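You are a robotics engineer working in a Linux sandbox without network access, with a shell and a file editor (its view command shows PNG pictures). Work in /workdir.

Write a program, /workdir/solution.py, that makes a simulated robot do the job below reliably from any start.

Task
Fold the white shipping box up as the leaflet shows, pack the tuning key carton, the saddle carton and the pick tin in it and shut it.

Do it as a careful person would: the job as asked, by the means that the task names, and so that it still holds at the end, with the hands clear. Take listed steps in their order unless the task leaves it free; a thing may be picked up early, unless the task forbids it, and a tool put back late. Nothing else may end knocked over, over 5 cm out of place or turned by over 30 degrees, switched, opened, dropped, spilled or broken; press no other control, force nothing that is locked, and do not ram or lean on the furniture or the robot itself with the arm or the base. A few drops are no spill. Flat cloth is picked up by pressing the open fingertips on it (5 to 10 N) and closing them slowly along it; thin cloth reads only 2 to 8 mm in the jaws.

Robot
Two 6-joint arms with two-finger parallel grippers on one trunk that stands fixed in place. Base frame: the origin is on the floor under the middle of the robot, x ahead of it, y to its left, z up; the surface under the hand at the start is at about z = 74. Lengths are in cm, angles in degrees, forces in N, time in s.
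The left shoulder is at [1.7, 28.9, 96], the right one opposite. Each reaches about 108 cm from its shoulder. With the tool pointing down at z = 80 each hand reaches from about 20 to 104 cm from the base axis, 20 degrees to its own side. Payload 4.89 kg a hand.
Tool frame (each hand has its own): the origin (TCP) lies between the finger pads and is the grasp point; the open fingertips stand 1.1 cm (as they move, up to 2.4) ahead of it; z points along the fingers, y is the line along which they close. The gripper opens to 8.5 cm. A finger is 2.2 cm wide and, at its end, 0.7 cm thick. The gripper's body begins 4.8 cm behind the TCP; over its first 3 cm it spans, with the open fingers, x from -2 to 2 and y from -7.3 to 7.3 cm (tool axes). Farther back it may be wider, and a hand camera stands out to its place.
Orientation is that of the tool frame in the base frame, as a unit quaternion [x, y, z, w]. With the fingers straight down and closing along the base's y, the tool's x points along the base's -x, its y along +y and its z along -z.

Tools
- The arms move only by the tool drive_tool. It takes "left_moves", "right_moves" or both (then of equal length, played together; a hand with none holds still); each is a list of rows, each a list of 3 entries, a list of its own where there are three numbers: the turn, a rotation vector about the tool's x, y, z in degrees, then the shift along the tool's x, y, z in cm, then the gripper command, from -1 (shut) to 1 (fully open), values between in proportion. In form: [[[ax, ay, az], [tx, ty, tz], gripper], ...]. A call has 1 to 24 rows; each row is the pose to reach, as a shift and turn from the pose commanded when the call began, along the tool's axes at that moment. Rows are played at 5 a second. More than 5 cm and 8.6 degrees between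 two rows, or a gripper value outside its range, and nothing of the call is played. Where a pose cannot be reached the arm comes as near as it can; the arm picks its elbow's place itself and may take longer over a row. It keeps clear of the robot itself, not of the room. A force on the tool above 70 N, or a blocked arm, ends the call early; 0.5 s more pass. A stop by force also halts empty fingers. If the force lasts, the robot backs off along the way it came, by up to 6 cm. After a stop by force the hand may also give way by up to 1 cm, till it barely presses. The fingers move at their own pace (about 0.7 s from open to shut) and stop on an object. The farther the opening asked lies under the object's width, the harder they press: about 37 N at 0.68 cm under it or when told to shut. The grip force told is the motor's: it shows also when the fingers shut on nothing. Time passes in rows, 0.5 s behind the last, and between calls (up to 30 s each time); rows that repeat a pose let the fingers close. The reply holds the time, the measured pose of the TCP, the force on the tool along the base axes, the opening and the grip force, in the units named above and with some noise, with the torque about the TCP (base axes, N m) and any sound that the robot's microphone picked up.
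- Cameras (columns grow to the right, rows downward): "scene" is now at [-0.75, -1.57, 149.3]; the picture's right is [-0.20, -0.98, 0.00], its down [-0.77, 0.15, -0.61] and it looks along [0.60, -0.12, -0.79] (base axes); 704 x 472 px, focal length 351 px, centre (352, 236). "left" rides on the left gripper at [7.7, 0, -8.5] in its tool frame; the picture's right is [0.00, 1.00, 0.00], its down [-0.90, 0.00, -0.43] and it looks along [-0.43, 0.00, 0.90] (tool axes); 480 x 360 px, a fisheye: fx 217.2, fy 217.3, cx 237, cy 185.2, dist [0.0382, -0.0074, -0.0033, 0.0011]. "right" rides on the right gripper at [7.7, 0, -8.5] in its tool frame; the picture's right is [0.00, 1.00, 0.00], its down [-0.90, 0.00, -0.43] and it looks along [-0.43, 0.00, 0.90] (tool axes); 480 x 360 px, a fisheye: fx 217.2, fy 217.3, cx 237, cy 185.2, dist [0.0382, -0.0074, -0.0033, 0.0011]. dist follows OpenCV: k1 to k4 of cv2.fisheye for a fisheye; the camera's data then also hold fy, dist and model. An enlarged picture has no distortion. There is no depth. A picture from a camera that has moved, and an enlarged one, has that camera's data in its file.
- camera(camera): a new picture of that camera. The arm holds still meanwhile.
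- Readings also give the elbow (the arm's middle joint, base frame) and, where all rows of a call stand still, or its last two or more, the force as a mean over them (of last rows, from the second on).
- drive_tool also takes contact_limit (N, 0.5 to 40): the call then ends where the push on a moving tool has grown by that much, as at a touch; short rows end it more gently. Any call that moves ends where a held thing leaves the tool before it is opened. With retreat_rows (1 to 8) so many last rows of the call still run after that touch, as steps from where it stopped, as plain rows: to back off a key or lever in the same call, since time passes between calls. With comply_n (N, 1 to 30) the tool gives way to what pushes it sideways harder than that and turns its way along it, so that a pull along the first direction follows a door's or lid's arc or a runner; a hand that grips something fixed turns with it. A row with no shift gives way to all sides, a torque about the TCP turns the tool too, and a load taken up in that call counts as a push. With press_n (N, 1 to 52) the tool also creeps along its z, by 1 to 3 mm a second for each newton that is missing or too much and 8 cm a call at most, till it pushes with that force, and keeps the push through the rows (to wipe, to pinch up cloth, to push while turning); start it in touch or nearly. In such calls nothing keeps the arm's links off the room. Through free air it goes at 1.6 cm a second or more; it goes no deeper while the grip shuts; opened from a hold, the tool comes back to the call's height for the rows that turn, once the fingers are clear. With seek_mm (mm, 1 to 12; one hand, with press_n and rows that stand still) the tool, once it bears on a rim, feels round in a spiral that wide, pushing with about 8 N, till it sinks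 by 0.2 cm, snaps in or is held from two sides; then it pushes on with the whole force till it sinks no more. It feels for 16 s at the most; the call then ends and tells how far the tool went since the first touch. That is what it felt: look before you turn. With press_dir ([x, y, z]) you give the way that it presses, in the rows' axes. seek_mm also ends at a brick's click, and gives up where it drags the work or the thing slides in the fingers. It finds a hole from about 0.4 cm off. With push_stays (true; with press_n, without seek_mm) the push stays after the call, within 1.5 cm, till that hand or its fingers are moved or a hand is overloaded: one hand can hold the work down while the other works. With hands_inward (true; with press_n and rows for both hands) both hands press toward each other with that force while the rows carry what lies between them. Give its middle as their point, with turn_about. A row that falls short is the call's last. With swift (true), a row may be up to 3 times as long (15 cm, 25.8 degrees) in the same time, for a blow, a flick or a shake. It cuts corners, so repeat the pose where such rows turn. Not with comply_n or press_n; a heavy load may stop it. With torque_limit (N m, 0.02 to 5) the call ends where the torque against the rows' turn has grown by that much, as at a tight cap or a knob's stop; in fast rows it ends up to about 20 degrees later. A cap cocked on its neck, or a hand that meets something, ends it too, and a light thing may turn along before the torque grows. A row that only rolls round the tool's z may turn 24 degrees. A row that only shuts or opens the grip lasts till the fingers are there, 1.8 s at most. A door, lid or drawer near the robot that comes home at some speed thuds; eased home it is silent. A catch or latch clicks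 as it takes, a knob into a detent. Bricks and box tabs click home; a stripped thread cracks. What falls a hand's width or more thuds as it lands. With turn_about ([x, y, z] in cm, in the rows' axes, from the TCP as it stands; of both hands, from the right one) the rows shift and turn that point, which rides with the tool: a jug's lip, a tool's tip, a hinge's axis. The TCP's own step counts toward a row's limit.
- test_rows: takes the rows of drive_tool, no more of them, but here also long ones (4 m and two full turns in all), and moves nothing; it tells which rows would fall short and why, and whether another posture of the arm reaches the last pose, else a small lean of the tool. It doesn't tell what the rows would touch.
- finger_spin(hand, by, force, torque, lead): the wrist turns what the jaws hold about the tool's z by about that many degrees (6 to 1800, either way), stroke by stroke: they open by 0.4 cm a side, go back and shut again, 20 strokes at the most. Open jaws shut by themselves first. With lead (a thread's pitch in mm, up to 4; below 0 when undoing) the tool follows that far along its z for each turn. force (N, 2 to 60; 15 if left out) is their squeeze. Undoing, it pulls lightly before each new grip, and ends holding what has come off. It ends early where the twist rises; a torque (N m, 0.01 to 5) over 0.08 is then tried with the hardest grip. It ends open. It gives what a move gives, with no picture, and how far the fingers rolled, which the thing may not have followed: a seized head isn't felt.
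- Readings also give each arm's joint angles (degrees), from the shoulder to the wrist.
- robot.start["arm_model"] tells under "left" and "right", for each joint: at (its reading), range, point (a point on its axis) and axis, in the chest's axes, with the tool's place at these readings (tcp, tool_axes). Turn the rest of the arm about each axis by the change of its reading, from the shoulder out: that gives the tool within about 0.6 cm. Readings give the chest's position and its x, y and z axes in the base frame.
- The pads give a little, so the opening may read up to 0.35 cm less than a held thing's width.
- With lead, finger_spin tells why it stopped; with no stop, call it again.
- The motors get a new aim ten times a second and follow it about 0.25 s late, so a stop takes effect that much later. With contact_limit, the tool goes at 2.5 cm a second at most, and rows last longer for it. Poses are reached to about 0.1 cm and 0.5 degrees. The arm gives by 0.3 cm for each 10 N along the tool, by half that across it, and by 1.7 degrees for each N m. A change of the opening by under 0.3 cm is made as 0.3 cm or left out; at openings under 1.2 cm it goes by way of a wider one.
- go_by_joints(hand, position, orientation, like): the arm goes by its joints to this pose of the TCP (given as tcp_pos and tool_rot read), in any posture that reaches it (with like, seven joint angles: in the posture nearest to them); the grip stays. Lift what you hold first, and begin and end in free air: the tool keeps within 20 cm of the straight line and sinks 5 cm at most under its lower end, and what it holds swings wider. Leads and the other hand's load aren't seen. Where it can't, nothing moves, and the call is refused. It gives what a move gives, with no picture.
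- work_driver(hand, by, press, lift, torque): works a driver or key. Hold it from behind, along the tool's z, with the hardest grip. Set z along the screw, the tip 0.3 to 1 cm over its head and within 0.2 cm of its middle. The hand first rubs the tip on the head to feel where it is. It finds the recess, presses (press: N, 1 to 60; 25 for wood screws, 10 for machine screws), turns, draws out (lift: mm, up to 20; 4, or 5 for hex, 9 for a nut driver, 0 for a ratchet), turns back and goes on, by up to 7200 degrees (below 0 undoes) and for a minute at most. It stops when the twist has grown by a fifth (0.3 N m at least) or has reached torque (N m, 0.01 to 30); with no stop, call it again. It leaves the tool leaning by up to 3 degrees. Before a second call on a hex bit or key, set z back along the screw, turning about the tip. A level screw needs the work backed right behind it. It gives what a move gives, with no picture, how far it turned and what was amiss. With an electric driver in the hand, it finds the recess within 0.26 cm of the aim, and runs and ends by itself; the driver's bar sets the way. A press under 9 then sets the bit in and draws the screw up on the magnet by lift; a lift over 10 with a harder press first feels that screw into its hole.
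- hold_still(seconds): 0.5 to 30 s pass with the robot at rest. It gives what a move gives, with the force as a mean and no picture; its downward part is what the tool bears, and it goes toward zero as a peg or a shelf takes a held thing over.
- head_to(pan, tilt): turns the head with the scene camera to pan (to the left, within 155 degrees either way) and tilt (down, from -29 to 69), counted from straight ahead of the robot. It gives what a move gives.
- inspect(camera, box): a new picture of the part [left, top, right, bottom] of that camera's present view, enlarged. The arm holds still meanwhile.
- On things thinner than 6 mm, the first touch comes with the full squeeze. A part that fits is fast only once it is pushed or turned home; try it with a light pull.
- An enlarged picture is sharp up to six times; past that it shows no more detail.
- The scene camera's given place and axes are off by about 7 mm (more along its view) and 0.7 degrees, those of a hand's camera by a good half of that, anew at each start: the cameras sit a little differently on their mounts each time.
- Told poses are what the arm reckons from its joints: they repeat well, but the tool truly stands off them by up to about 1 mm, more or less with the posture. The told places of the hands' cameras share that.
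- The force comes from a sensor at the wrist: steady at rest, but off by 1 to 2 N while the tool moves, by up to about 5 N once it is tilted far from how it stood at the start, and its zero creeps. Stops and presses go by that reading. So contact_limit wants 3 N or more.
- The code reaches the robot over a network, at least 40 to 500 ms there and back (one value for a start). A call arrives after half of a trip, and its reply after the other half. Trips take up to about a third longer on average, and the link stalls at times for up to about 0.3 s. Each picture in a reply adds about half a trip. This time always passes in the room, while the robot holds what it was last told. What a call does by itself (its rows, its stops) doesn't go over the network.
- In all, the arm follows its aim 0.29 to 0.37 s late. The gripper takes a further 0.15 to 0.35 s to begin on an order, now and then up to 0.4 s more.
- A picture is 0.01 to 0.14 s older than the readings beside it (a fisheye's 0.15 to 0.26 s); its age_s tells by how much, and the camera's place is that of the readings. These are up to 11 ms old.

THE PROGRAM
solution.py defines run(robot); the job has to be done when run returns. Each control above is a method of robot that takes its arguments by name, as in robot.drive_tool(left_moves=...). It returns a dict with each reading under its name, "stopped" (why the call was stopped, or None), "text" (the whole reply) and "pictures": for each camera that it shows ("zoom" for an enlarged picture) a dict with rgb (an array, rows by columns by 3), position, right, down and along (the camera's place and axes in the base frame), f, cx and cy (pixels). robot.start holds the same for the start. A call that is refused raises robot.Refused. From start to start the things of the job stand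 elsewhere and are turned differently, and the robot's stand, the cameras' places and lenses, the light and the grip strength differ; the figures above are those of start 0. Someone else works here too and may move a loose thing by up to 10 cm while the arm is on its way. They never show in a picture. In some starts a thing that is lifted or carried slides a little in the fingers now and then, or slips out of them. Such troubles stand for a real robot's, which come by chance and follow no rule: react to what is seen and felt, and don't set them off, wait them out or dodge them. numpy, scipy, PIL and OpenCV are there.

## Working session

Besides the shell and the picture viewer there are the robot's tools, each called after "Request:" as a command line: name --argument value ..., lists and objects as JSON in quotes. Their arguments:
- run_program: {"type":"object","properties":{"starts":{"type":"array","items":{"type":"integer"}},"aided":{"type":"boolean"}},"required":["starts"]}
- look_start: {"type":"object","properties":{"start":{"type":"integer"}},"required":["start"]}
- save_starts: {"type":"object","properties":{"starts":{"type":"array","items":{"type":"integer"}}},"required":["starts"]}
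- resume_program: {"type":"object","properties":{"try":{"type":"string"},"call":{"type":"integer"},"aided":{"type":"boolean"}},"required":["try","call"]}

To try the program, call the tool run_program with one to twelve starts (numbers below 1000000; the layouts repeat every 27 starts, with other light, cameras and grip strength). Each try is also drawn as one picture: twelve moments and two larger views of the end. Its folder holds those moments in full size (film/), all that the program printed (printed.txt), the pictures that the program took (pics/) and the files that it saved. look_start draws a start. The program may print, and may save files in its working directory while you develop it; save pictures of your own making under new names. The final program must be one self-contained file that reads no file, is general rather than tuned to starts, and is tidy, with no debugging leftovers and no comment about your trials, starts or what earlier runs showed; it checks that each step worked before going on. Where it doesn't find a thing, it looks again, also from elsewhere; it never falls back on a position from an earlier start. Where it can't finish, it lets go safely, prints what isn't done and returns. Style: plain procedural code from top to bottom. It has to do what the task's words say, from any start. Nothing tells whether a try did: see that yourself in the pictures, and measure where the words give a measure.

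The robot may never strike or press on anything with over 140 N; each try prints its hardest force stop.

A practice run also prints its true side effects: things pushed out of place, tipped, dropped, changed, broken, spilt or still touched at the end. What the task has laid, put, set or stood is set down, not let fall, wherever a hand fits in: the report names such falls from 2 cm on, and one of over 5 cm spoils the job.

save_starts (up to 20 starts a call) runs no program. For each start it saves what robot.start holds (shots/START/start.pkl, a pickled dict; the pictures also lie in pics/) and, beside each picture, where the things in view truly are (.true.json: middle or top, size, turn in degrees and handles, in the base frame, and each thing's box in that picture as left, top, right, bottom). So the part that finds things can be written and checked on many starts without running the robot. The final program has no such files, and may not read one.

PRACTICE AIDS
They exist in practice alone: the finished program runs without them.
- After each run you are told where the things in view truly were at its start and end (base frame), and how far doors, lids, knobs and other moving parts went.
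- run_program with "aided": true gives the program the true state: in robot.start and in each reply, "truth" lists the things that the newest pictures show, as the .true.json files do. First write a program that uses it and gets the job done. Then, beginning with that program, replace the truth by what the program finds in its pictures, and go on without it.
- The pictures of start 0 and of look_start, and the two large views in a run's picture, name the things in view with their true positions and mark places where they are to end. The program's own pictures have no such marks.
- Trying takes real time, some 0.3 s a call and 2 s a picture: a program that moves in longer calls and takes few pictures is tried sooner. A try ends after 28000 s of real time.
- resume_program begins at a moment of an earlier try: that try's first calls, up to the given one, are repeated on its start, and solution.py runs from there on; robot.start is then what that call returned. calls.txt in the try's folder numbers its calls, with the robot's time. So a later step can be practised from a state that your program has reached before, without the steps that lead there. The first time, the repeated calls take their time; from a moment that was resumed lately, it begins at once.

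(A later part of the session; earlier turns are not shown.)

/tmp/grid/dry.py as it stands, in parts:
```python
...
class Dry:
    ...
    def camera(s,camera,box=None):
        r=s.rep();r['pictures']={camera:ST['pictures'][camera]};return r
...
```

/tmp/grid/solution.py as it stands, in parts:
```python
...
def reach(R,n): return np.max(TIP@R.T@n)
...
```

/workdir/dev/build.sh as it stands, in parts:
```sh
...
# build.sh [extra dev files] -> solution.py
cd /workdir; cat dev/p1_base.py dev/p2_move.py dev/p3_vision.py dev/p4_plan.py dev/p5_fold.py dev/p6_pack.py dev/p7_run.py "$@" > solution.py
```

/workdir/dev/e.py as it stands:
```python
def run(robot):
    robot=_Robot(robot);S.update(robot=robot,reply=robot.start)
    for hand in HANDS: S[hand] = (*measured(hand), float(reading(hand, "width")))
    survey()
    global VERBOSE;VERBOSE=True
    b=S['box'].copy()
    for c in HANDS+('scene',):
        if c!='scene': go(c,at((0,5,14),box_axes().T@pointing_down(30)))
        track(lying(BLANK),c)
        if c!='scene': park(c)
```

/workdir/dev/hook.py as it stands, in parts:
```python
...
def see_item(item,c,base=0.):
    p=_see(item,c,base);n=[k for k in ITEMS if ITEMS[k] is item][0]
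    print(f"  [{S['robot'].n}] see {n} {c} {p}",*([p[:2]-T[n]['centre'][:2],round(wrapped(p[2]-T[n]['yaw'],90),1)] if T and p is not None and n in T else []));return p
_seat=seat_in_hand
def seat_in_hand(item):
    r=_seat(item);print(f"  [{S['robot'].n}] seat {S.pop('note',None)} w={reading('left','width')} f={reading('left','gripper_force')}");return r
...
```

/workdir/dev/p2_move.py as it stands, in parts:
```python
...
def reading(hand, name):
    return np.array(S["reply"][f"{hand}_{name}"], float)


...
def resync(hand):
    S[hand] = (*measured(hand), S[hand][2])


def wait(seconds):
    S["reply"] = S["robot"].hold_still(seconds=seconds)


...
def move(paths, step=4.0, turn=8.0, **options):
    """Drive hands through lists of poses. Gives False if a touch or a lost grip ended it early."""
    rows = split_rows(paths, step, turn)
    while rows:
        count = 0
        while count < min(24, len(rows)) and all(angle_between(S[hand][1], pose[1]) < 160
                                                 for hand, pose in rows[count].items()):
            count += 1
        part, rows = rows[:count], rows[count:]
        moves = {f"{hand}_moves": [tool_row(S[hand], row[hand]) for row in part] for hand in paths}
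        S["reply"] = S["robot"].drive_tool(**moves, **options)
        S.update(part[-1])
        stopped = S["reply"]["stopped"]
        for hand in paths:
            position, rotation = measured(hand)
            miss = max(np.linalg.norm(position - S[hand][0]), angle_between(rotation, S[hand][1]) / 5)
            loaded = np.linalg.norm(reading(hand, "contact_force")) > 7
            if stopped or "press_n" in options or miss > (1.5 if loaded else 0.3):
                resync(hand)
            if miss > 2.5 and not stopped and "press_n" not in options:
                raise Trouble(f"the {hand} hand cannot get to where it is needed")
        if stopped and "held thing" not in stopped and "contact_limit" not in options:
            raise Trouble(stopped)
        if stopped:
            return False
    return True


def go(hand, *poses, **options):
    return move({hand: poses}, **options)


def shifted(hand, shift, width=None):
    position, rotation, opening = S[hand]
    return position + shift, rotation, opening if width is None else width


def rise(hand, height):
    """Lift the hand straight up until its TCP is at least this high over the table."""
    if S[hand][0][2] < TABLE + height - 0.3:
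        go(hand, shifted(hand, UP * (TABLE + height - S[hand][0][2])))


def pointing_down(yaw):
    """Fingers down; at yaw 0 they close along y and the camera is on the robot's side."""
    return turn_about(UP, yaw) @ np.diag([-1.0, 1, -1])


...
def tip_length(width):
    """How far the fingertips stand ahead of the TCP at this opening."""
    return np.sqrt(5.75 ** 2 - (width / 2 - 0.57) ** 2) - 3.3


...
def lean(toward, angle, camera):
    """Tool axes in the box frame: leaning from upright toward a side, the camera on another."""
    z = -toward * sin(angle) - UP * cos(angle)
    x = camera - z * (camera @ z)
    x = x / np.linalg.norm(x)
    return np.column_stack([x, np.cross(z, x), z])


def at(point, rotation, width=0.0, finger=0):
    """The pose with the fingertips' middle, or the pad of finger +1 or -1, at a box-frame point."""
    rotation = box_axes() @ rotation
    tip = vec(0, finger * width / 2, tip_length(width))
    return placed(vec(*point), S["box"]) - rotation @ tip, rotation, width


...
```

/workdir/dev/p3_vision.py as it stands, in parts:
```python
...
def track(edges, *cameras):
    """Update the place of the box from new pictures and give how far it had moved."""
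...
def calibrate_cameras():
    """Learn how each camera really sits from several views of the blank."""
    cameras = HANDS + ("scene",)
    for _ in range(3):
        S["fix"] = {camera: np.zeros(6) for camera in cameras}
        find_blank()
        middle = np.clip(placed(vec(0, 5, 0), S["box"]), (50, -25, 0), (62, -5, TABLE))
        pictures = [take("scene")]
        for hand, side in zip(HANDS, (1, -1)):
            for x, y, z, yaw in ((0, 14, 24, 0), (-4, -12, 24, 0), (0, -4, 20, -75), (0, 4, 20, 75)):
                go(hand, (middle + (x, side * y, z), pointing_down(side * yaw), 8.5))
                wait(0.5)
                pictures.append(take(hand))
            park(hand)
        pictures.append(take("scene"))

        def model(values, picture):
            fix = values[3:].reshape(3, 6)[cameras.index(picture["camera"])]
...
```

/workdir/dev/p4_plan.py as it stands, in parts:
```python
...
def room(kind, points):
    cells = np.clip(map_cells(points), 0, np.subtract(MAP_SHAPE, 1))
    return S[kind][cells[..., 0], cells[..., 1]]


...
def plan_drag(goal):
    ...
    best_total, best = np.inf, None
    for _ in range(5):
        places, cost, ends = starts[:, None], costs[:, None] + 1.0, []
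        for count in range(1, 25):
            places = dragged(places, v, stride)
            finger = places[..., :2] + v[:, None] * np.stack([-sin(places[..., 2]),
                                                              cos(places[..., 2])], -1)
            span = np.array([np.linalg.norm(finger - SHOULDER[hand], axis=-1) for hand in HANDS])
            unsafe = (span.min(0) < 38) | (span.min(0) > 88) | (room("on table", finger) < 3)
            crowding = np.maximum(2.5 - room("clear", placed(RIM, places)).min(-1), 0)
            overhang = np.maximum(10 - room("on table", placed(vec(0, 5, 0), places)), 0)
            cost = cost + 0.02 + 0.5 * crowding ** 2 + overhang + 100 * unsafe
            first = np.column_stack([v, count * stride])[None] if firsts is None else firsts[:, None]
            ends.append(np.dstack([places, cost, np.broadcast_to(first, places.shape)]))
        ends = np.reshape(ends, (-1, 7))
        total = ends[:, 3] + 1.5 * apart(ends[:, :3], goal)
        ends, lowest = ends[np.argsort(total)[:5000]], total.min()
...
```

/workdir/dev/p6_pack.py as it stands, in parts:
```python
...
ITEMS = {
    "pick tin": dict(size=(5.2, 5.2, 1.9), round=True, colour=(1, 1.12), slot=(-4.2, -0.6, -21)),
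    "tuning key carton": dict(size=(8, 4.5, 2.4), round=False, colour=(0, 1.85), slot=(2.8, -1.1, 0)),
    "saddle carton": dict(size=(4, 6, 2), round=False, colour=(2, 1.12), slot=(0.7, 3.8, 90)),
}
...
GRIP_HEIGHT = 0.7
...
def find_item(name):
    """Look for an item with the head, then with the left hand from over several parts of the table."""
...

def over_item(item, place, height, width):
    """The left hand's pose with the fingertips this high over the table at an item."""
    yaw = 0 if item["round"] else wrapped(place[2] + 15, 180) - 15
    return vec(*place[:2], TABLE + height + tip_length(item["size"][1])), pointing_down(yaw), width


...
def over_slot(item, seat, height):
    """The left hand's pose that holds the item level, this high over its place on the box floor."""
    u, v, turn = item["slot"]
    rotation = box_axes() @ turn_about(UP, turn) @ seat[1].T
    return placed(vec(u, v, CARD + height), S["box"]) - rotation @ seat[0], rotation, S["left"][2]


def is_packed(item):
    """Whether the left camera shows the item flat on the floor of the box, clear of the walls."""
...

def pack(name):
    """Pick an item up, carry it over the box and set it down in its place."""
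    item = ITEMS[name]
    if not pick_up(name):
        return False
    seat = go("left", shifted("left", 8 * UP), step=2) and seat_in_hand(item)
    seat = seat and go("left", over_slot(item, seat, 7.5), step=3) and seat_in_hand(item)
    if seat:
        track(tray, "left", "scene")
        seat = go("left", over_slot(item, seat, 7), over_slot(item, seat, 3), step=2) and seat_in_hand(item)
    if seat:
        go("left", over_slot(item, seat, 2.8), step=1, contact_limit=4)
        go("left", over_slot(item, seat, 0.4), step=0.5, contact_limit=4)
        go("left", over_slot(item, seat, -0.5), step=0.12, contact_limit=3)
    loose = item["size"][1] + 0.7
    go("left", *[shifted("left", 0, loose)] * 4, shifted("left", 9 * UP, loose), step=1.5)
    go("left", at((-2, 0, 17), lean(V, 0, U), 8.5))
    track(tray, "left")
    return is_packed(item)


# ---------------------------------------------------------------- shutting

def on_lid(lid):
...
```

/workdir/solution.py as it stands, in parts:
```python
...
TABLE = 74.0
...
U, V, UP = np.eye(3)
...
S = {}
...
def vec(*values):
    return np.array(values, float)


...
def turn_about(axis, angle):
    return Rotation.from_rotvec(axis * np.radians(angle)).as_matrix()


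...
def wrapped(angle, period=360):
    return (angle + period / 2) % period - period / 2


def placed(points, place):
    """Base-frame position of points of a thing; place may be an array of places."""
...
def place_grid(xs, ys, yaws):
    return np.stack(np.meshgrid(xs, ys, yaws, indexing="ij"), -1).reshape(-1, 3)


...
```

```bash
cd /workdir
python3 - <<'E'
def sub(f,a,b):
    s=open(f).read();assert a in s,(f,a);open(f,'w').write(s.replace(a,b))
sub('dev/p3_vision.py','''        middle = np.clip(placed(vec(0, 5, 0), S["box"]), (50, -25, 0), (62, -5, TABLE))
''','')
sub('dev/p3_vision.py','''            for x, y, z, yaw in ((0, 14''','''            middle = np.clip(placed(5 * V, S["box"]), (50, -15 + 8 * side, 0), (58, -5 + 5 * side, TABLE))
            for x, y, z, yaw in ((0, 14''')
sub('dev/p4_plan.py','(span.min(0) > 88)','(span.min(0) > 84)')
sub('dev/p2_move.py','''            if stopped or "press_n" in options or miss > (1.5 if loaded else 0.3):
                resync(hand)
            if miss > 2.5 and not stopped and "press_n" not in options:
''','''            short = f"{hand} hand out of reach" in S["reply"]["text"]
            if stopped or short or "press_n" in options or (miss > 0.3 and not loaded):
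                resync(hand)
            if miss > 2.5 and not stopped and "press_n" not in options:
''')
s=open('dev/p6_pack.py').read()
a=s.index('def over_item');b=s.index('def seat_in_hand')
s=s[:a]+'''def gripping(item, place, height, width, tilt):
    """The left hand's pose at an item: the fingertips this high, the hand leaning toward its camera."""
    yaw = 0 if item["round"] else wrapped(place[2] + 15, 180) - 15
    rotation = pointing_down(yaw) @ turn_about(V, -tilt)
    return vec(*place[:2], TABLE + height) - rotation[:, 2] * tip_length(item["size"][1]), rotation, width


def pick_up(item, place, tilt=0):
    """Grip an item gently, after two closer looks at it, and lift it. Gives where it lay, or None."""
    width = item["size"][1]
    wide = min(width + 2.5, 8.5)
    rise("left", 14)
    for height, limit in ((11, 5), (6.5, 1.5)):
        go("left", gripping(item, place, height, wide, tilt))
        wait(0.5)
        seen = see_item(item, "left")
        if seen is None or np.linalg.norm(seen[:2] - place[:2]) > limit:
            return None
        place = vec(*seen[:2], place[2] + wrapped(seen[2] - place[2], 180))
    go("left", gripping(item, place, 4, wide, tilt), step=2)
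    if go("left", gripping(item, place, GRIP_HEIGHT, wide, tilt), step=1, contact_limit=4):
        go("left", *[gripping(item, place, GRIP_HEIGHT, width - 0.35, tilt)] * 4)
        if reading("left", "gripper_force") > 5 and go("left", shifted("left", 8 * UP), step=2):
            return place
    go("left", *[shifted("left", 0, wide)] * 3, shifted("left", 8 * UP, wide), step=2)
    return None


def set_down(item, pose_at):
    """Lower the held item by pose_at(height) until it touches, then open a little and lift the hand."""
    go("left", pose_at(0.4), step=0.5, contact_limit=4) and go("left", pose_at(-0.6), step=0.12, contact_limit=3)
    loose = item["size"][1] + 0.7
    go("left", *[shifted("left", 0, loose)] * 4, shifted("left", 9 * UP, loose), step=1.5)


def out_of_reach(place):
    """Whether the left hand cannot stand upright over this place."""
    return np.hypot(place[..., 0], place[..., 1] - 44.7) > 95


def fetch(item, place):
    """Take a far item with the hand leaning back, and set it down on a free spot within reach."""
    along, across, height = item["size"]
    if abs(wrapped(place[2] + 20, 180)) > 45 + 4 * (along - across):
        item, place = dict(item, size=(across, along, height)), place + (0, 0, 90)
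    place = pick_up(item, place, 25)
    if place is None:
        return
    spots = place_grid(np.arange(40, 85.0), np.arange(-20, 25.0), [place[2]])
    free = np.minimum(room("clear", spots), np.linalg.norm(spots[:, :2] - S["box"][:2], axis=1) - 15)
    spot = spots[np.argmax(np.minimum(free, 7) - 0.05 * np.linalg.norm(spots - place, axis=1)
                           - 10 * out_of_reach(spots + (4, 0, 0)))]

    def over_spot(height):
        return gripping(item, spot, GRIP_HEIGHT + height, S["left"][2], 25)

    go("left", over_spot(8), over_spot(2.5), step=3)
    set_down(item, over_spot)


'''+s[b:]
a=s.index('def pack(name)');b=s.index('# ---------------------------------------------------------------- shutting')
s=s[:a]+'''def pack(name):
    """Pick an item up, carry it over the box and set it down in its place."""
    item, place = ITEMS[name], find_item(name)
    if out_of_reach(place):
        fetch(item, place)
        place = find_item(name)
    if out_of_reach(place) or pick_up(item, place) is None:
        return False
    seat = seat_in_hand(item)
    seat = seat and go("left", over_slot(item, seat, 7.5), step=3) and seat_in_hand(item)
    if seat:
        track(tray, "left", "scene")
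        seat = go("left", over_slot(item, seat, 7), over_slot(item, seat, 3), step=2) and seat_in_hand(item)
    if seat:
        go("left", over_slot(item, seat, 2.8), step=1, contact_limit=4)
        set_down(item, lambda height: over_slot(item, seat, height))
    rise("left", 14)
    go("left", at((-2, 0, 17), lean(V, 0, U), 8.5))
    track(tray, "left")
    return is_packed(item)


'''+s[b:]
open('dev/p6_pack.py','w').write(s)
E
dev/build.sh dev/hook.py; python3 -c "import solution"
```

```text
(no output)
```

Request:
run_program --starts '[1,20,8]' --aided true

```text
start 1: the program ran to its end; ended at 454 s after 258 calls; force stops 0; side effects: none; picture: runs/038_start1/film.png
truly, at the start (base frame, cm): white shipping box middle [58.8, -9.7, 74.1], turned 172.0 degrees; tuning key carton middle [43.0, 4.2, 75.2], turned 114.0 degrees; white shipping box inside top [58.8, -9.9, 74.3], turned 172.0 degrees; saddle carton middle [67.4, 16.8, 75.0], turned 165.0 degrees; pick tin middle [78.7, 15.8, 74.9], turned -1.0 degrees; folded yellow t-shirt middle [55.2, 35.5, 77.1], turned -89.0 degrees; folded yellow t-shirt middle [55.5, 35.9, 75.0], turned -91.0 degrees; white shipping box inner wall middle [61.0, 6.4, 74.1], turned to -0.0 degrees (shut 90.0, open 0.0); white shipping box wall top middle [60.6, 3.5, 74.1], turned to -0.0 degrees (shut 90.0, open 0.0); white shipping box back wall middle [57.5, -19.9, 74.1], turned to -0.0 degrees (shut 90.0, open 0.0); white shipping box right back ear middle [46.8, -18.4, 74.1], turned to 0.0 degrees (shut 90.0, open 0.0); white shipping box front wall middle [60.2, 0.5, 74.1], turned to -0.0 degrees (shut 90.0, open 0.0); white shipping box right front ear middle [49.5, 1.9, 74.1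], turned to -0.0 degrees (shut 90.0, open 0.0); white shipping box lid middle [56.2, -29.6, 74.1], turned to 0.0 degrees (shut 90.0, open 0.0); white shipping box right lid wing middle [46.5, -28.7, 74.1], turned to 0.0 degrees (shut 90.0, open 0.0); white shipping box right side middle [48.1, -8.3, 74.1], turned to -0.0 degrees (shut 90.0, open 0.0)
truly, at the end (base frame, cm): white shipping box middle [54.1, -16.9, 74.1], turned -168.0 degrees; tuning key carton middle [43.0, 4.2, 75.2], turned 114.0 degrees; white shipping box inside top [54.1, -17.1, 74.3], turned -168.0 degrees; saddle carton middle [67.4, 16.8, 75.0], turned 165.0 degrees; pick tin middle [78.7, 15.8, 74.9], turned -1.0 degrees; white shipping box lid flap middle [59.1, -40.7, 88.3], turned to 1.4 degrees (shut 90.0, open 0.0); white shipping box wall top middle [52.6, -9.8, 79.5], turned to 80.0 degrees (shut 90.0, open 0.0); white shipping box right lid wing middle [48.2, -36.0, 82.4], turned to 0.0 degrees (shut 90.0, open 0.0); white shipping box inner wall middle [52.7, -10.1, 77.0], turned to 99.1 degrees (shut 90.0, open 0.0); white shipping box lid middle [57.6, -33.8, 82.2], turned to 0.0 degrees (shut 90.0, open 0.0); white shipping box front wall middle [52.5, -9.4, 76.8], turned to 89.6 degrees (shut 90.0, open 0.0); white shipping box right front ear middle [47.5, -10.8, 76.8], turned to 89.6 degrees (shut 90.0, open 0.0); white shipping box right side middle [46.1, -18.6, 76.8], turned to 89.9 degrees (shut 90.0, open 0.0); white shipping box left side middle [62.1, -15.3, 76.8], turned to 90.1 degrees (shut 90.0, open 0.0); white shipping box right back ear middle [50.5, -25.4, 76.8], turned to 86.3 degrees (shut 90.0, open 0.0); white shipping box left back ear middle [60.8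, -23.2, 76.8], turned to 86.5 degrees (shut 90.0, open 0.0)
truly, parts that move: white shipping box inner wall turns from 90 (shut) to 0 (open) degrees: -0 at the start, -0 to 109.2 on the way, 99.1 at the end; white shipping box wall top turns from 90 (shut) to 0 (open) degrees: -0 at the start, -0 to 97.5 on the way, 80 at the end; white shipping box back wall turns from 90 (shut) to 0 (open) degrees: -0 at the start, -0 to 40.4 on the way, 40.2 at the end; white shipping box right back ear turns from 90 (shut) to 0 (open) degrees: 0 at the start, -52.5 to 147.1 on the way, 86.3 at the end; white shipping box front wall turns from 90 (shut) to 0 (open) degrees: -0 at the start, -0 to 90.5 on the way, 89.6 at the end; white shipping box right front ear turns from 90 (shut) to 0 (open) degrees: -0 at the start, -52.5 to 145.6 on the way, 89.6 at the end; white shipping box lid turns from 90 (shut) to 0 (open) degrees: 0 at the start, -0.1 to 9.1 on the way, 0 at the end; white shipping box right lid wing turns from 90 (shut) to 0 (open) degrees: 0 at the start, 0 to 0 on the way, 0 at the end
[33] calibrated [ 58.83  -9.66 172.31] [0.03 0.04 0.31] [ 0.45 -0.48 -0.2   0.05  0.17  0.36] [ 0.03  0.24  0.3  -0.02  0.27  0.06] [-0.51  0.33 -0.18 -0.35 -0.17  0.48]
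  [34] drag from [ 58.83  -9.66 172.31] to [ 56. -15. 154.] m=2.0: -16.0 [4.33 2.5 ]
  [45] track ('left', 'scene') [ 61.25  -7.48 167.72] moved 0.81 err [-0.05  0.02 -0.28] sup 182 ['drag_blank:583']
  [45] drag from [ 61.25  -7.48 167.72] to [ 56. -15. 154.] m=2.0: 29.5 [-13.28  -3.56]
  [58] track ('right', 'scene') [ 57.49 -11.88 156.89] moved 3.34 err [-0.01  0.02 -0.11] sup 207 ['drag_blank:583']
  [58] drag from [ 57.49 -11.88 156.89] to [ 56. -15. 154.] m=2.0: 29.5 [-2.65 -2.65]
  [69] track ('right', 'scene') [ 56.03 -14.41 155.48] moved 0.64 err [ 0.03 -0.01  0.48] sup 205 ['drag_blank:583']
[105] t=162 folding a side wall(1,): True 9.798469268207151 right side=90
[140] t=219 folding a side wall(-1,): True 10.290772565750347 right side=90 left side=90
[157] t=251 folding a back ear('right', -1, 1): True 0.8831760866327847 right front ear=-27 left front ear=-26 left back ear=85
[164] t=268 folding a back ear('right', 1, 1): True 0.7280109889280517 right back ear=85 right front ear=-27 left front ear=-26 left back ear=85
    [166] stopped in row 4 (left hand): the held thing left the tool; the commanded pose is now the  fold_tray:1186>fold_ears:715>lift_off:224
[184] t=306 folding a front ear('left', -1, -1): True 1.2041594578792296 right back ear=85 right front ear=-27 left front ear=84 left back ear=85
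[193] t=325 folding a front ear('left', 1, -1): True 1.2569805089976536 right back ear=85 right front ear=84 left front ear=84 left back ear=85
    [212] stopped in row 23 (left hand): the held thing left the tool; the commanded pose is now the fold_tray:1187>fold_front:758
[217] t=376 folding the front wall(): True  inner wall=101 wall top=78 front wall=90 right side=90 left side=90
    [218] stopped in row 4 (right hand): the held thing left the tool; the commanded pose is now the fold_lid:912>lift_off:224
  [223] track ('left', 'right') [ 56.48 -14.59 157.22] moved 0.25 err [-0.32  0.21  1.22] sup 41 ['approach:415']
[226] t=392 gripping the front wall(): True  inner wall=101 wall top=79 front wall=90 right side=90 left side=90
    [240]  heard: click, click fold_lid:916>raise_lid:834
[246] t=440 raising the lid(): True  lid flap=1
Stopped: the box is not to be seen. Not done: fold the lid, pack the items, shut the box.

start 20: the program ran to its end; ended at 614 s after 370 calls; force stops 0; side effects: none; picture: runs/038_start20/film.png
truly, at the start (base frame, cm): white shipping box middle [64.4, -13.1, 74.1], turned 83.0 degrees; tuning key carton middle [69.1, 9.5, 75.2], turned -20.0 degrees; white shipping box inside top [64.2, -13.1, 74.3], turned 83.0 degrees; saddle carton middle [96.0, 12.9, 75.0], turned 6.0 degrees; pick tin middle [86.0, 13.1, 74.9], turned 116.0 degrees; white shipping box left side middle [63.1, -23.9, 74.1], turned to -0.0 degrees (shut 90.0, open 0.0); white shipping box left back ear middle [52.9, -22.6, 74.1], turned to 0.0 degrees (shut 90.0, open 0.0); folded yellow t-shirt middle [65.2, 35.5, 77.1], turned -89.0 degrees; white shipping box back wall middle [54.2, -11.9, 74.1], turned to -0.0 degrees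 (shut 90.0, open 0.0); folded yellow t-shirt middle [65.5, 35.9, 75.0], turned -91.0 degrees; white shipping box left front ear middle [73.2, -25.1, 74.1], turned to -0.0 degrees (shut 90.0, open 0.0); white shipping box left lid wing middle [42.9, -20.3, 74.1], turned to 0.0 degrees (shut 90.0, open 0.0); white shipping box front wall middle [74.6, -14.4, 74.1], turned to -0.0 degrees (shut 90.0, open 0.0); white shipping box lid middle [44.4, -10.7, 74.1], turned to 0.0 degrees (shut 90.0, open 0.0); white shipping box wall top middle [77.6, -14.8, 74.1], turned to -0.0 degrees (shut 90.0, open 0.0); black power plug middle [64.4, -45.8, 74.6], turned -90.0 degrees
truly, at the end (base frame, cm): white shipping box middle [53.9, -16.9, 74.1], turned 178.0 degrees; tuning key carton middle [50.8, -15.7, 75.5], turned -2.0 degrees; white shipping box inside top [53.9, -17.1, 74.3], turned 178.0 degrees; saddle carton middle [96.0, 12.9, 75.0], turned 6.0 degrees; pick tin middle [57.9, -16.3, 75.3], turned 94.0 degrees; white shipping box lid flap middle [53.2, -39.4, 88.9], turned to 56.4 degrees (shut 90.0, open 0.0); folded yellow t-shirt middle [65.2, 35.5, 77.1], turned -89.0 degrees; black power plug middle [64.4, -63.0, 74.6], turned -90.0 degrees; black power plug middle [64.4, -59.4, 74.6], turned -90.0 degrees; white shipping box right lid wing middle [45.7, -32.9, 83.9], turned to 89.5 degrees (shut 90.0, open 0.0); black power plug middle [64.4, -56.2, 74.6], turned -90.0 degrees; folded yellow t-shirt middle [65.5, 35.9, 75.0], turned -91.0 degrees; black power plug middle [64.4, -52.6, 74.6], turned -90.0 degrees; white shipping box lid middle [53.4, -34.1, 82.1], turned to 0.1 degrees (shut 90.0, open 0.0); black power plug middle [64.4, -45.8, 74.6],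 turned -90.0 degrees; white shipping box left lid wing middle [61.1, -33.3, 83.9], turned to 89.9 degrees (shut 90.0, open 0.0)
truly, parts that move: white shipping box left side turns from 90 (shut) to 0 (open) degrees: -0 at the start, -0 to 151.3 on the way, 88.7 at the end; white shipping box left back ear turns from 90 (shut) to 0 (open) degrees: 0 at the start, -46.2 to 145.7 on the way, 84.8 at the end; white shipping box back wall turns from 90 (shut) to 0 (open) degrees: -0 at the start, -0 to 39.7 on the way, 39.7 at the end; white shipping box left front ear turns from 90 (shut) to 0 (open) degrees: -0 at the start, -46.3 to 146.8 on the way, 89.6 at the end; white shipping box left lid wing turns from 90 (shut) to 0 (open) degrees: 0 at the start, 0 to 151.4 on the way, 89.9 at the end; white shipping box front wall turns from 90 (shut) to 0 (open) degrees: -0 at the start, -0 to 90.5 on the way, 89.6 at the end; white shipping box lid turns from 90 (shut) to 0 (open) degrees: 0 at the start, -1.5 to 9.2 on the way, 0.1 at the end; white shipping box wall top turns from 90 (shut) to 0 (open) degrees: -0 at the start, -0 to 96.9 on the way, 79.5 at the end
6
[276] t=504 folding the flap(): True  left lid wing=90 right lid wing=90 lid flap=56
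  [279] see pick tin scene [86.11 12.88 20.43] [ 0.11 -0.22] -5.6
  [282] see pick tin left [86.17 13.05  5.34] [ 0.17 -0.05] -20.7
  [285] see pick tin left [86.13 13.05  5.14] [ 0.13 -0.05] -20.9
  [291] seat [(np.float64(0.07362477951436641), array([-0.24,  0.28,  5.33]))] w=5.12 f=17.2
  [294] seat [(np.float64(0.08076573822527242), array([-0.33,  0.37,  4.96]))] w=5.12 f=17.6
  [297] track ('left', 'scene') [ 54.08 -17.02 178.42] moved 0.04 err [ 0.18 -0.12  0.42] sup 10 ['pack:1100']
  [300] seat [(np.float64(0.07786401300698187), array([-0.32,  0.31,  4.75]))] w=5.12 f=17.7
    [303] stopped in row 8 (left hand): the force on the tool changed by as much as was asked; the c pack_items:1193>pack:1104>set_down:1022
  [308] track ('left',) [ 53.69 -17.01 178.26] moved 0.40 err [-0.21 -0.11  0.26] sup 0 ['pack:1107']
  [310] see pick tin left [ 57.98 -16.4   53.66] [ 0.08 -0.1 ] -40.3
[310] t=545 packing the pick tin('pick tin',): True  
    in box [-4.18 -0.84  1.3 ] -84.25564973352496 0
  [311] see tuning key carton scene None
  [315] see tuning key carton left [ 69.21   9.37 160.78] [ 0.11 -0.13] 0.8
  [318] see tuning key carton left [ 69.23   9.42 -19.83] [ 0.13 -0.08] 0.2
  [321] see tuning key carton left [ 69.27   9.43 -19.9 ] [ 0.17 -0.07] 0.1
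  [327] seat [(np.float64(0.0718816815262472), array([-0.18,  0.6 ,  0.6 ]))] w=4.44 f=11.4
  [330] seat [(np.float64(0.07475876061731063), array([-0.23,  0.65, -0.22]))] w=4.44 f=11.7
  [336] track ('left', 'scene') [ 54.01 -17.07 177.62] moved 0.27 err [ 0.11 -0.17 -0.38] sup 13 ['pack:1100']
  [339] seat [(np.float64(0.04553219121371776), array([-0.28,  0.64,  0.27]))] w=4.44 f=11.1
    [342] stopped in row 9 (left hand): the force on the tool changed by as much as was asked; the c pack_items:1193>pack:1104>set_down:1022
  [347] track ('left',) [ 53.68 -17.01 178.18] moved 0.29 err [-0.22 -0.11  0.18] sup 1 ['pack:1107']
  [349] see tuning key carton left [ 50.87 -15.77 176.73] [ 0.07 -0.07] -1.3
[349] t=587 packing the tuning key carton('tuning key carton',): True  
    in box [ 2.92 -1.22  1.5 ] -0.18174860588626984 0
  [350] see saddle carton scene None
  [354] see saddle carton left None
  [357] see saddle carton left None
  [360] see saddle carton left None
  [363] see saddle carton left None
  [366] see saddle carton left None
Stopped: the saddle carton is not to be seen. Not done: pack the items, shut the box.

start 8: the program ran to its end; ended at 268 s after 170 calls; force stops 0; side effects: none; picture: runs/038_start8/film.png
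truly, at the start (base frame, cm): white shipping box middle [68.1, -27.9, 74.1], turned 179.0 degrees; tuning key carton middle [50.2, -2.0, 75.2], turned 162.0 degrees; white shipping box inside top [68.1, -28.0, 74.3], turned 179.0 degrees; saddle carton middle [66.7, -1.0, 75.0], turned -142.0 degrees; pick tin middle [91.9, -2.4, 74.9], turned -28.0 degrees; folded yellow t-shirt middle [60.2, 20.5, 77.1], turned -89.0 degrees; white shipping box right back ear middle [57.1, -37.9, 74.1], turned to 0.0 degrees (shut 90.0, open 0.0); white shipping box right side middle [57.3, -27.7, 74.1], turned to -0.0 degrees (shut 90.0, open 0.0); folded yellow t-shirt middle [60.5, 20.9, 75.0], turned -91.0 degrees; white shipping box right lid wing middle [58.0, -48.1, 74.1], turned to 0.0 degrees (shut 90.0, open 0.0); white shipping box back wall middle [67.9, -38.2, 74.1], turned to -0.0 degrees (shut 90.0, open 0.0); white shipping box right front ear middle [57.5, -17.4, 74.1], turned to -0.0 degrees (shut 90.0, open 0.0); white shipping box lid middle [67.7, -48.0, 74.1], turned to 0.0 degrees (shut 90.0, open 0.0); white shipping box front wall middle [68.3, -17.5, 74.1], turned to -0.0 degrees (shut 90.0, open 0.0); white shipping box wall top middle [68.3, -14.6, 74.1], turned to -0.0 degrees (shut 90.0, open 0.0); black power plug middle [59.4, -60.8, 74.6], turned -90.0 degrees
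truly, at the end (base frame, cm): white shipping box middle [62.5, -27.2, 74.2], turned 153.0 degrees; tuning key carton middle [50.2, -2.0, 75.2], turned 162.0 degrees; white shipping box inside top [62.4, -27.4, 74.3], turned 153.0 degrees; saddle carton middle [66.7, -1.0, 75.0], turned -142.0 degrees; pick tin middle [91.9, -2.4, 74.9], turned -28.0 degrees; white shipping box left front ear middle [75.7, -23.0, 76.8], turned to -32.0 degrees (shut 90.0, open 0.0); white shipping box inner wall middle [70.0, -12.8, 74.2], turned to 0.0 degrees (shut 90.0, open 0.0); white shipping box wall top middle [68.6, -15.4, 74.2], turned to -0.0 degrees (shut 90.0, open 0.0); white shipping box front wall middle [67.2, -18.1, 74.2], turned to 0.0 degrees (shut 90.0, open 0.0); white shipping box left side middle [69.8, -31.0, 76.8], turned to 88.3 degrees (shut 90.0, open 0.0); white shipping box right front ear middle [58.6, -14.0, 76.7], turned to -26.3 degrees (shut 90.0, open 0.0); white shipping box lid middle [53.2, -45.1, 74.1], turned to 0.0 degrees (shut 90.0, open 0.0); white shipping box lid flap middle [48.9, -53.4, 74.1], turned to 0.0 degrees (shut 90.0, open 0.0); white shipping box right side middle [55.1, -23.4, 76.8], turned to 87.5 degrees (shut 90.0, open 0.0); box leaflet middle [94.3, -36.5, 87.3], turned -90.0 degrees; white shipping box left back ear middle [63.7, -36.3, 76.9], turned to 86.7 degrees (shut 90.0, open 0.0)
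truly, parts that move: white shipping box right back ear turns from 90 (shut) to 0 (open) degrees: 0 at the start, -50.8 to 147.2 on the way, 84.9 at the end; white shipping box right side turns from 90 (shut) to 0 (open) degrees: -0 at the start, -0 to 152.5 on the way, 87.5 at the end; white shipping box right lid wing turns from 90 (shut) to 0 (open) degrees: 0 at the start, 0 to 0.1 on the way, 0.1 at the end; white shipping box back wall turns from 90 (shut) to 0 (open) degrees: -0 at the start, -0 to -0 on the way, -0 at the end; white shipping box right front ear turns from 90 (shut) to 0 (open) degrees: -0 at the start, -50.8 to -0 on the way, -26.3 at the end; white shipping box lid turns from 90 (shut) to 0 (open) degrees: 0 at the start, 0 to 0 on the way, 0 at the end; white shipping box front wall turns from 90 (shut) to 0 (open) degrees: -0 at the start, -0 to 0.1 on the way, 0 at the end; white shipping box wall top turns from 90 (shut) to 0 (open) degrees: -0 at the start, -0 to -0 on the way, -0 at the end
[33] calibrated [ 68.1  -27.81 178.9 ] [-0.    0.09 -0.1 ] [-0.21  0.2  -0.52  0.06 -0.02 -0.2 ] [ 0.37 -0.06  0.37  0.22  0.04 -0.06] [ 0.12 -0.33 -0.04  0.03 -0.27 -0.29]
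  [34] drag from [ 68.1  -27.81 178.9 ] to [ 62. -27. 152.] m=1.0: 22.0 [-15.7    4.21]
  [45] track ('right', 'scene') [ 61.61 -26.29 158.44] moved 1.29 err [0.11 0.11 0.44] sup 199 ['drag_blank:583']
  [45] drag from [ 61.61 -26.29 158.44] to [ 62. -27. 152.] m=1.0: 29.5 [-2.41  0.65]
  [56] drag from [ 60.82 -26.3  155.23] to [ 62. -27. 152.] m=1.0: -16.0 [ 2.17 -1.25]
  [59] track ('right',) [ 60.82 -26.25 155.21] moved 0.05 err [0.12 0.15 0.21] sup 67 ['drag_blank:571']
[103] t=152 folding a side wall(1,): True 9.299462350050137 right side=90
[138] t=205 folding a side wall(-1,): True 8.935882720806042 right side=90 left side=92
[155] t=237 folding a back ear('right', -1, 1): True 0.854400374531753 right front ear=-26 left front ear=-32 left back ear=87
[162] t=254 folding a back ear('right', 1, 1): True 0.6708203932499369 right back ear=85 right front ear=-26 left front ear=-32 left back ear=87
    [166]  left hand out of reach, approached as far as the arm can: row 4 (row 4: joint 3 at its end (1 is at  fold_tray:1186>fold_ears:717
Stopped: the left hand cannot get to where it is needed. Not done: fold the tray, fold the lid, pack the items, shut the box.
    [168]  left hand out of reach, approached as far as the arm can: row 1 (row 1: joint 3 at its end (1 is at  let_go:1207>lift_off:224
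The left hand could not be lifted clear: the left hand cannot get to where it is needed.
```

```bash
cd /workdir; sed -n 834p solution.py; sed -n 717p solution.py; grep -n "" runs/038_start20/printed.txt | cut -c1-210 | head -40; ls runs/038_start1/pics/*.png | tail -9; sed -n 236,247p runs/038_start1/calls.txt; cat > dev/tile.py <<'E'
import sys,glob,cv2,numpy as np,os
# tile.py runprefix cols name name ... (names = prefixes of pictures, or film/NN)
run=glob.glob('/workdir/runs/'+sys.argv[1])[0];cols=int(sys.argv[2]);ims=[]
for n in sys.argv[3:]:
    for f in sorted(glob.glob(f"{run}/{n if '/' in n else 'pics/'+n}*.png")):
        im=cv2.imread(f);s=360/im.shape[0];im=cv2.resize(im,None,fx=s,fy=s,interpolation=cv2.INTER_AREA);c=np.zeros((360,540,3),np.uint8);c[:,:min(540,im.shape[1])]=im[:,:540]
        cv2.putText(c,os.path.basename(f)[:-4],(5,22),0,.7,(0,255,255),2);ims.append(c)
while len(ims)%cols: ims.append(np.zeros_like(ims[0]))
cv2.imwrite('/tmp/a.png',np.vstack([np.hstack(ims[i:i+cols]) for i in range(0,len(ims),cols)]));print(len(ims))
E
python3 dev/tile.py 038_start1 3 222 223 249 250 252 253
```

```text
    go("right", beside(1.1, 0.12), beside(0.3, 0.12), *[scooping(a) for a in np.linspace(15, 88, 18)], step=0.5)
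    go("left", at((-10, -14, 12), lean(-V, 15, U)))
1:[33] calibrated [ 64.38 -13.25  82.79] [-0.02 -0.15 -0.21] [ 0.01 -0.07  0.19  0.19  0.08 -0.18] [-0.57  0.06  0.33 -0.04 -0.12  0.11] [-0.01  0.24 -0.45 -0.3   0.12  0.17]
2:  [34] drag from [ 64.38 -13.25  82.79] to [ 50. -10. 158.] m=3.0: 22.0 [ -0.  -22.5]
3:  [37] track ('right',) [ 64.32 -13.27  82.81] moved 0.06 err [-0.08 -0.17 -0.19] sup 64 ['drag_blank:571']
4:  [45] track ('right', 'scene') [ 62.55 -20.84 108.  ] moved 3.81 err [-0.05 -0.14  0.  ] sup 152 ['drag_blank:583']
5:  [45] drag from [ 62.55 -20.84 108.  ] to [ 50. -10. 158.] m=3.0: -16.0 [-2.91 10.87]
6:  [56] track ('right', 'scene') [ 61.78 -13.69 122.33] moved 0.49 err [-0.02 -0.09  0.33] sup 146 ['drag_blank:583']
7:  [56] drag from [ 61.78 -13.69 122.33] to [ 50. -10. 158.] m=3.0: -16.0 [-23.82  13.75]
8:  [67] track ('right', 'scene') [ 48.85  -5.48 155.87] moved 2.94 err [-0.05 -0.08 -0.13] sup 156 ['drag_blank:583']
9:  [71] track ('left',) [ 48.82  -5.68 155.87] moved 0.21 err [-0.08 -0.28 -0.13] sup 43 ['approach:415']
10:  [102] track ('left', 'right') [ 49.54  -5.75 156.23] moved 0.45 err [ 0.04 -0.05  0.23] sup 25 ['fold_side:668']
11:[103] t=158 folding a side wall(1,): True 11.152578177264662 right side=90
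12:[138] t=212 folding a side wall(-1,): True 11.298672488394377 left side=89 right side=90
13:[155] t=244 folding a back ear('right', -1, 1): True 1.208304597359457 left back ear=84 left front ear=-23 right front ear=-24
14:[162] t=262 folding a back ear('right', 1, 1): True 1.3114877048604001 left back ear=84 left front ear=-23 right back ear=84 right front ear=-24
15:  [175] track ('left',) [ 49.46  -5.58 156.63] moved 0.06 err [ 0.16 -0.08 -0.37] sup 23 ['fold_ears:721']
16:[182] t=296 folding a front ear('left', -1, -1): True 1.208304597359457 left back ear=84 left front ear=85 right back ear=84 right front ear=-24
17:[191] t=314 folding a front ear('left', 1, -1): True 1.5132745950421556 left back ear=84 left front ear=85 right back ear=84 right front ear=85
18:    [210] stopped in row 23 (left hand): the held thing left the tool; the commanded pose is now the fold_tray:1187>fold_front:758
19:[215] t=361 folding the front wall(): True  left side=90 front wall=90 wall top=77 right side=90 inner wall=102
20:  [221] track ('left', 'right') [ 49.18  -5.57 157.23] moved 0.27 err [-0.22  0.03  0.23] sup 31 ['approach:415']
21:[224] t=376 gripping the front wall(): True  left side=90 front wall=90 wall top=77 right side=90 inner wall=103
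22:[244] t=421 raising the lid(): True  lid flap=1
23:  [248] track ('left', 'scene') [ 54.21 -16.89 191.57] moved 0.22 err [ 0.21 -0.09 -0.43] sup 9 ['fold_lid:920']
24:[256] t=452 folding a wing(1,): True  right lid wing=90 lid flap=-6
25:  [260] track ('left', 'scene') [ 54.06 -16.99 178.46] moved 0.17 err [ 0.16 -0.09 -0.54] sup 9 ['fold_lid:920']
26:[268] t=481 folding a wing(-1,): True  left lid wing=90 lid flap=-6
27:[276] t=504 folding the flap(): True  left lid wing=90 right lid wing=90 lid flap=56
28:  [279] see pick tin scene [86.11 12.88 20.43] [ 0.11 -0.22] -5.6
29:  [282] see pick tin left [86.17 13.05  5.34] [ 0.17 -0.05] -20.7
30:  [285] see pick tin left [86.13 13.05  5.14] [ 0.13 -0.05] -20.9
31:  [291] seat [(np.float64(0.07362477951436641), array([-0.24,  0.28,  5.33]))] w=5.12 f=17.2
32:  [294] seat [(np.float64(0.08076573822527242), array([-0.33,  0.37,  4.96]))] w=5.12 f=17.6
33:  [297] track ('left', 'scene') [ 54.08 -17.02 178.42] moved 0.04 err [ 0.18 -0.12  0.42] sup 10 ['pack:1100']
34:  [300] seat [(np.float64(0.07786401300698187), array([-0.32,  0.31,  4.75]))] w=5.12 f=17.7
35:    [303] stopped in row 8 (left hand): the force on the tool changed by as much as was asked; the c pack_items:1193>pack:1104>set_down:1022
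36:  [308] track ('left',) [ 53.69 -17.01 178.26] moved 0.40 err [-0.21 -0.11  0.26] sup 0 ['pack:1107']
37:  [310] see pick tin left [ 57.98 -16.4   53.66] [ 0.08 -0.1 ] -40.3
38:[310] t=545 packing the pick tin('pick tin',): True  
39:    in box [-4.18 -0.84  1.3 ] -84.25564973352496 0
40:  [311] see tuning key carton scene None
runs/038_start1/pics/257_scene.png
runs/038_start1/pics/261_right.png
runs/038_start1/pics/262_left.png
runs/038_start1/pics/279_scene.png
runs/038_start1/pics/282_left.png
runs/038_start1/pics/283_scene.png
runs/038_start1/pics/284_left.png
runs/038_start1/pics/285_right.png
runs/038_start1/pics/286_scene.png
236 403.8 s drive_tool
237 406.0 s drive_tool
238 411.4 s drive_tool
239 413.7 s drive_tool
240 419.3 s drive_tool
241 422.7 s drive_tool
242 427.5 s drive_tool
243 433.2 s hold_still
244 437.6 s drive_tool
245 439.6 s drive_tool
246 439.8 s camera
247 443.1 s drive_tool
3
```

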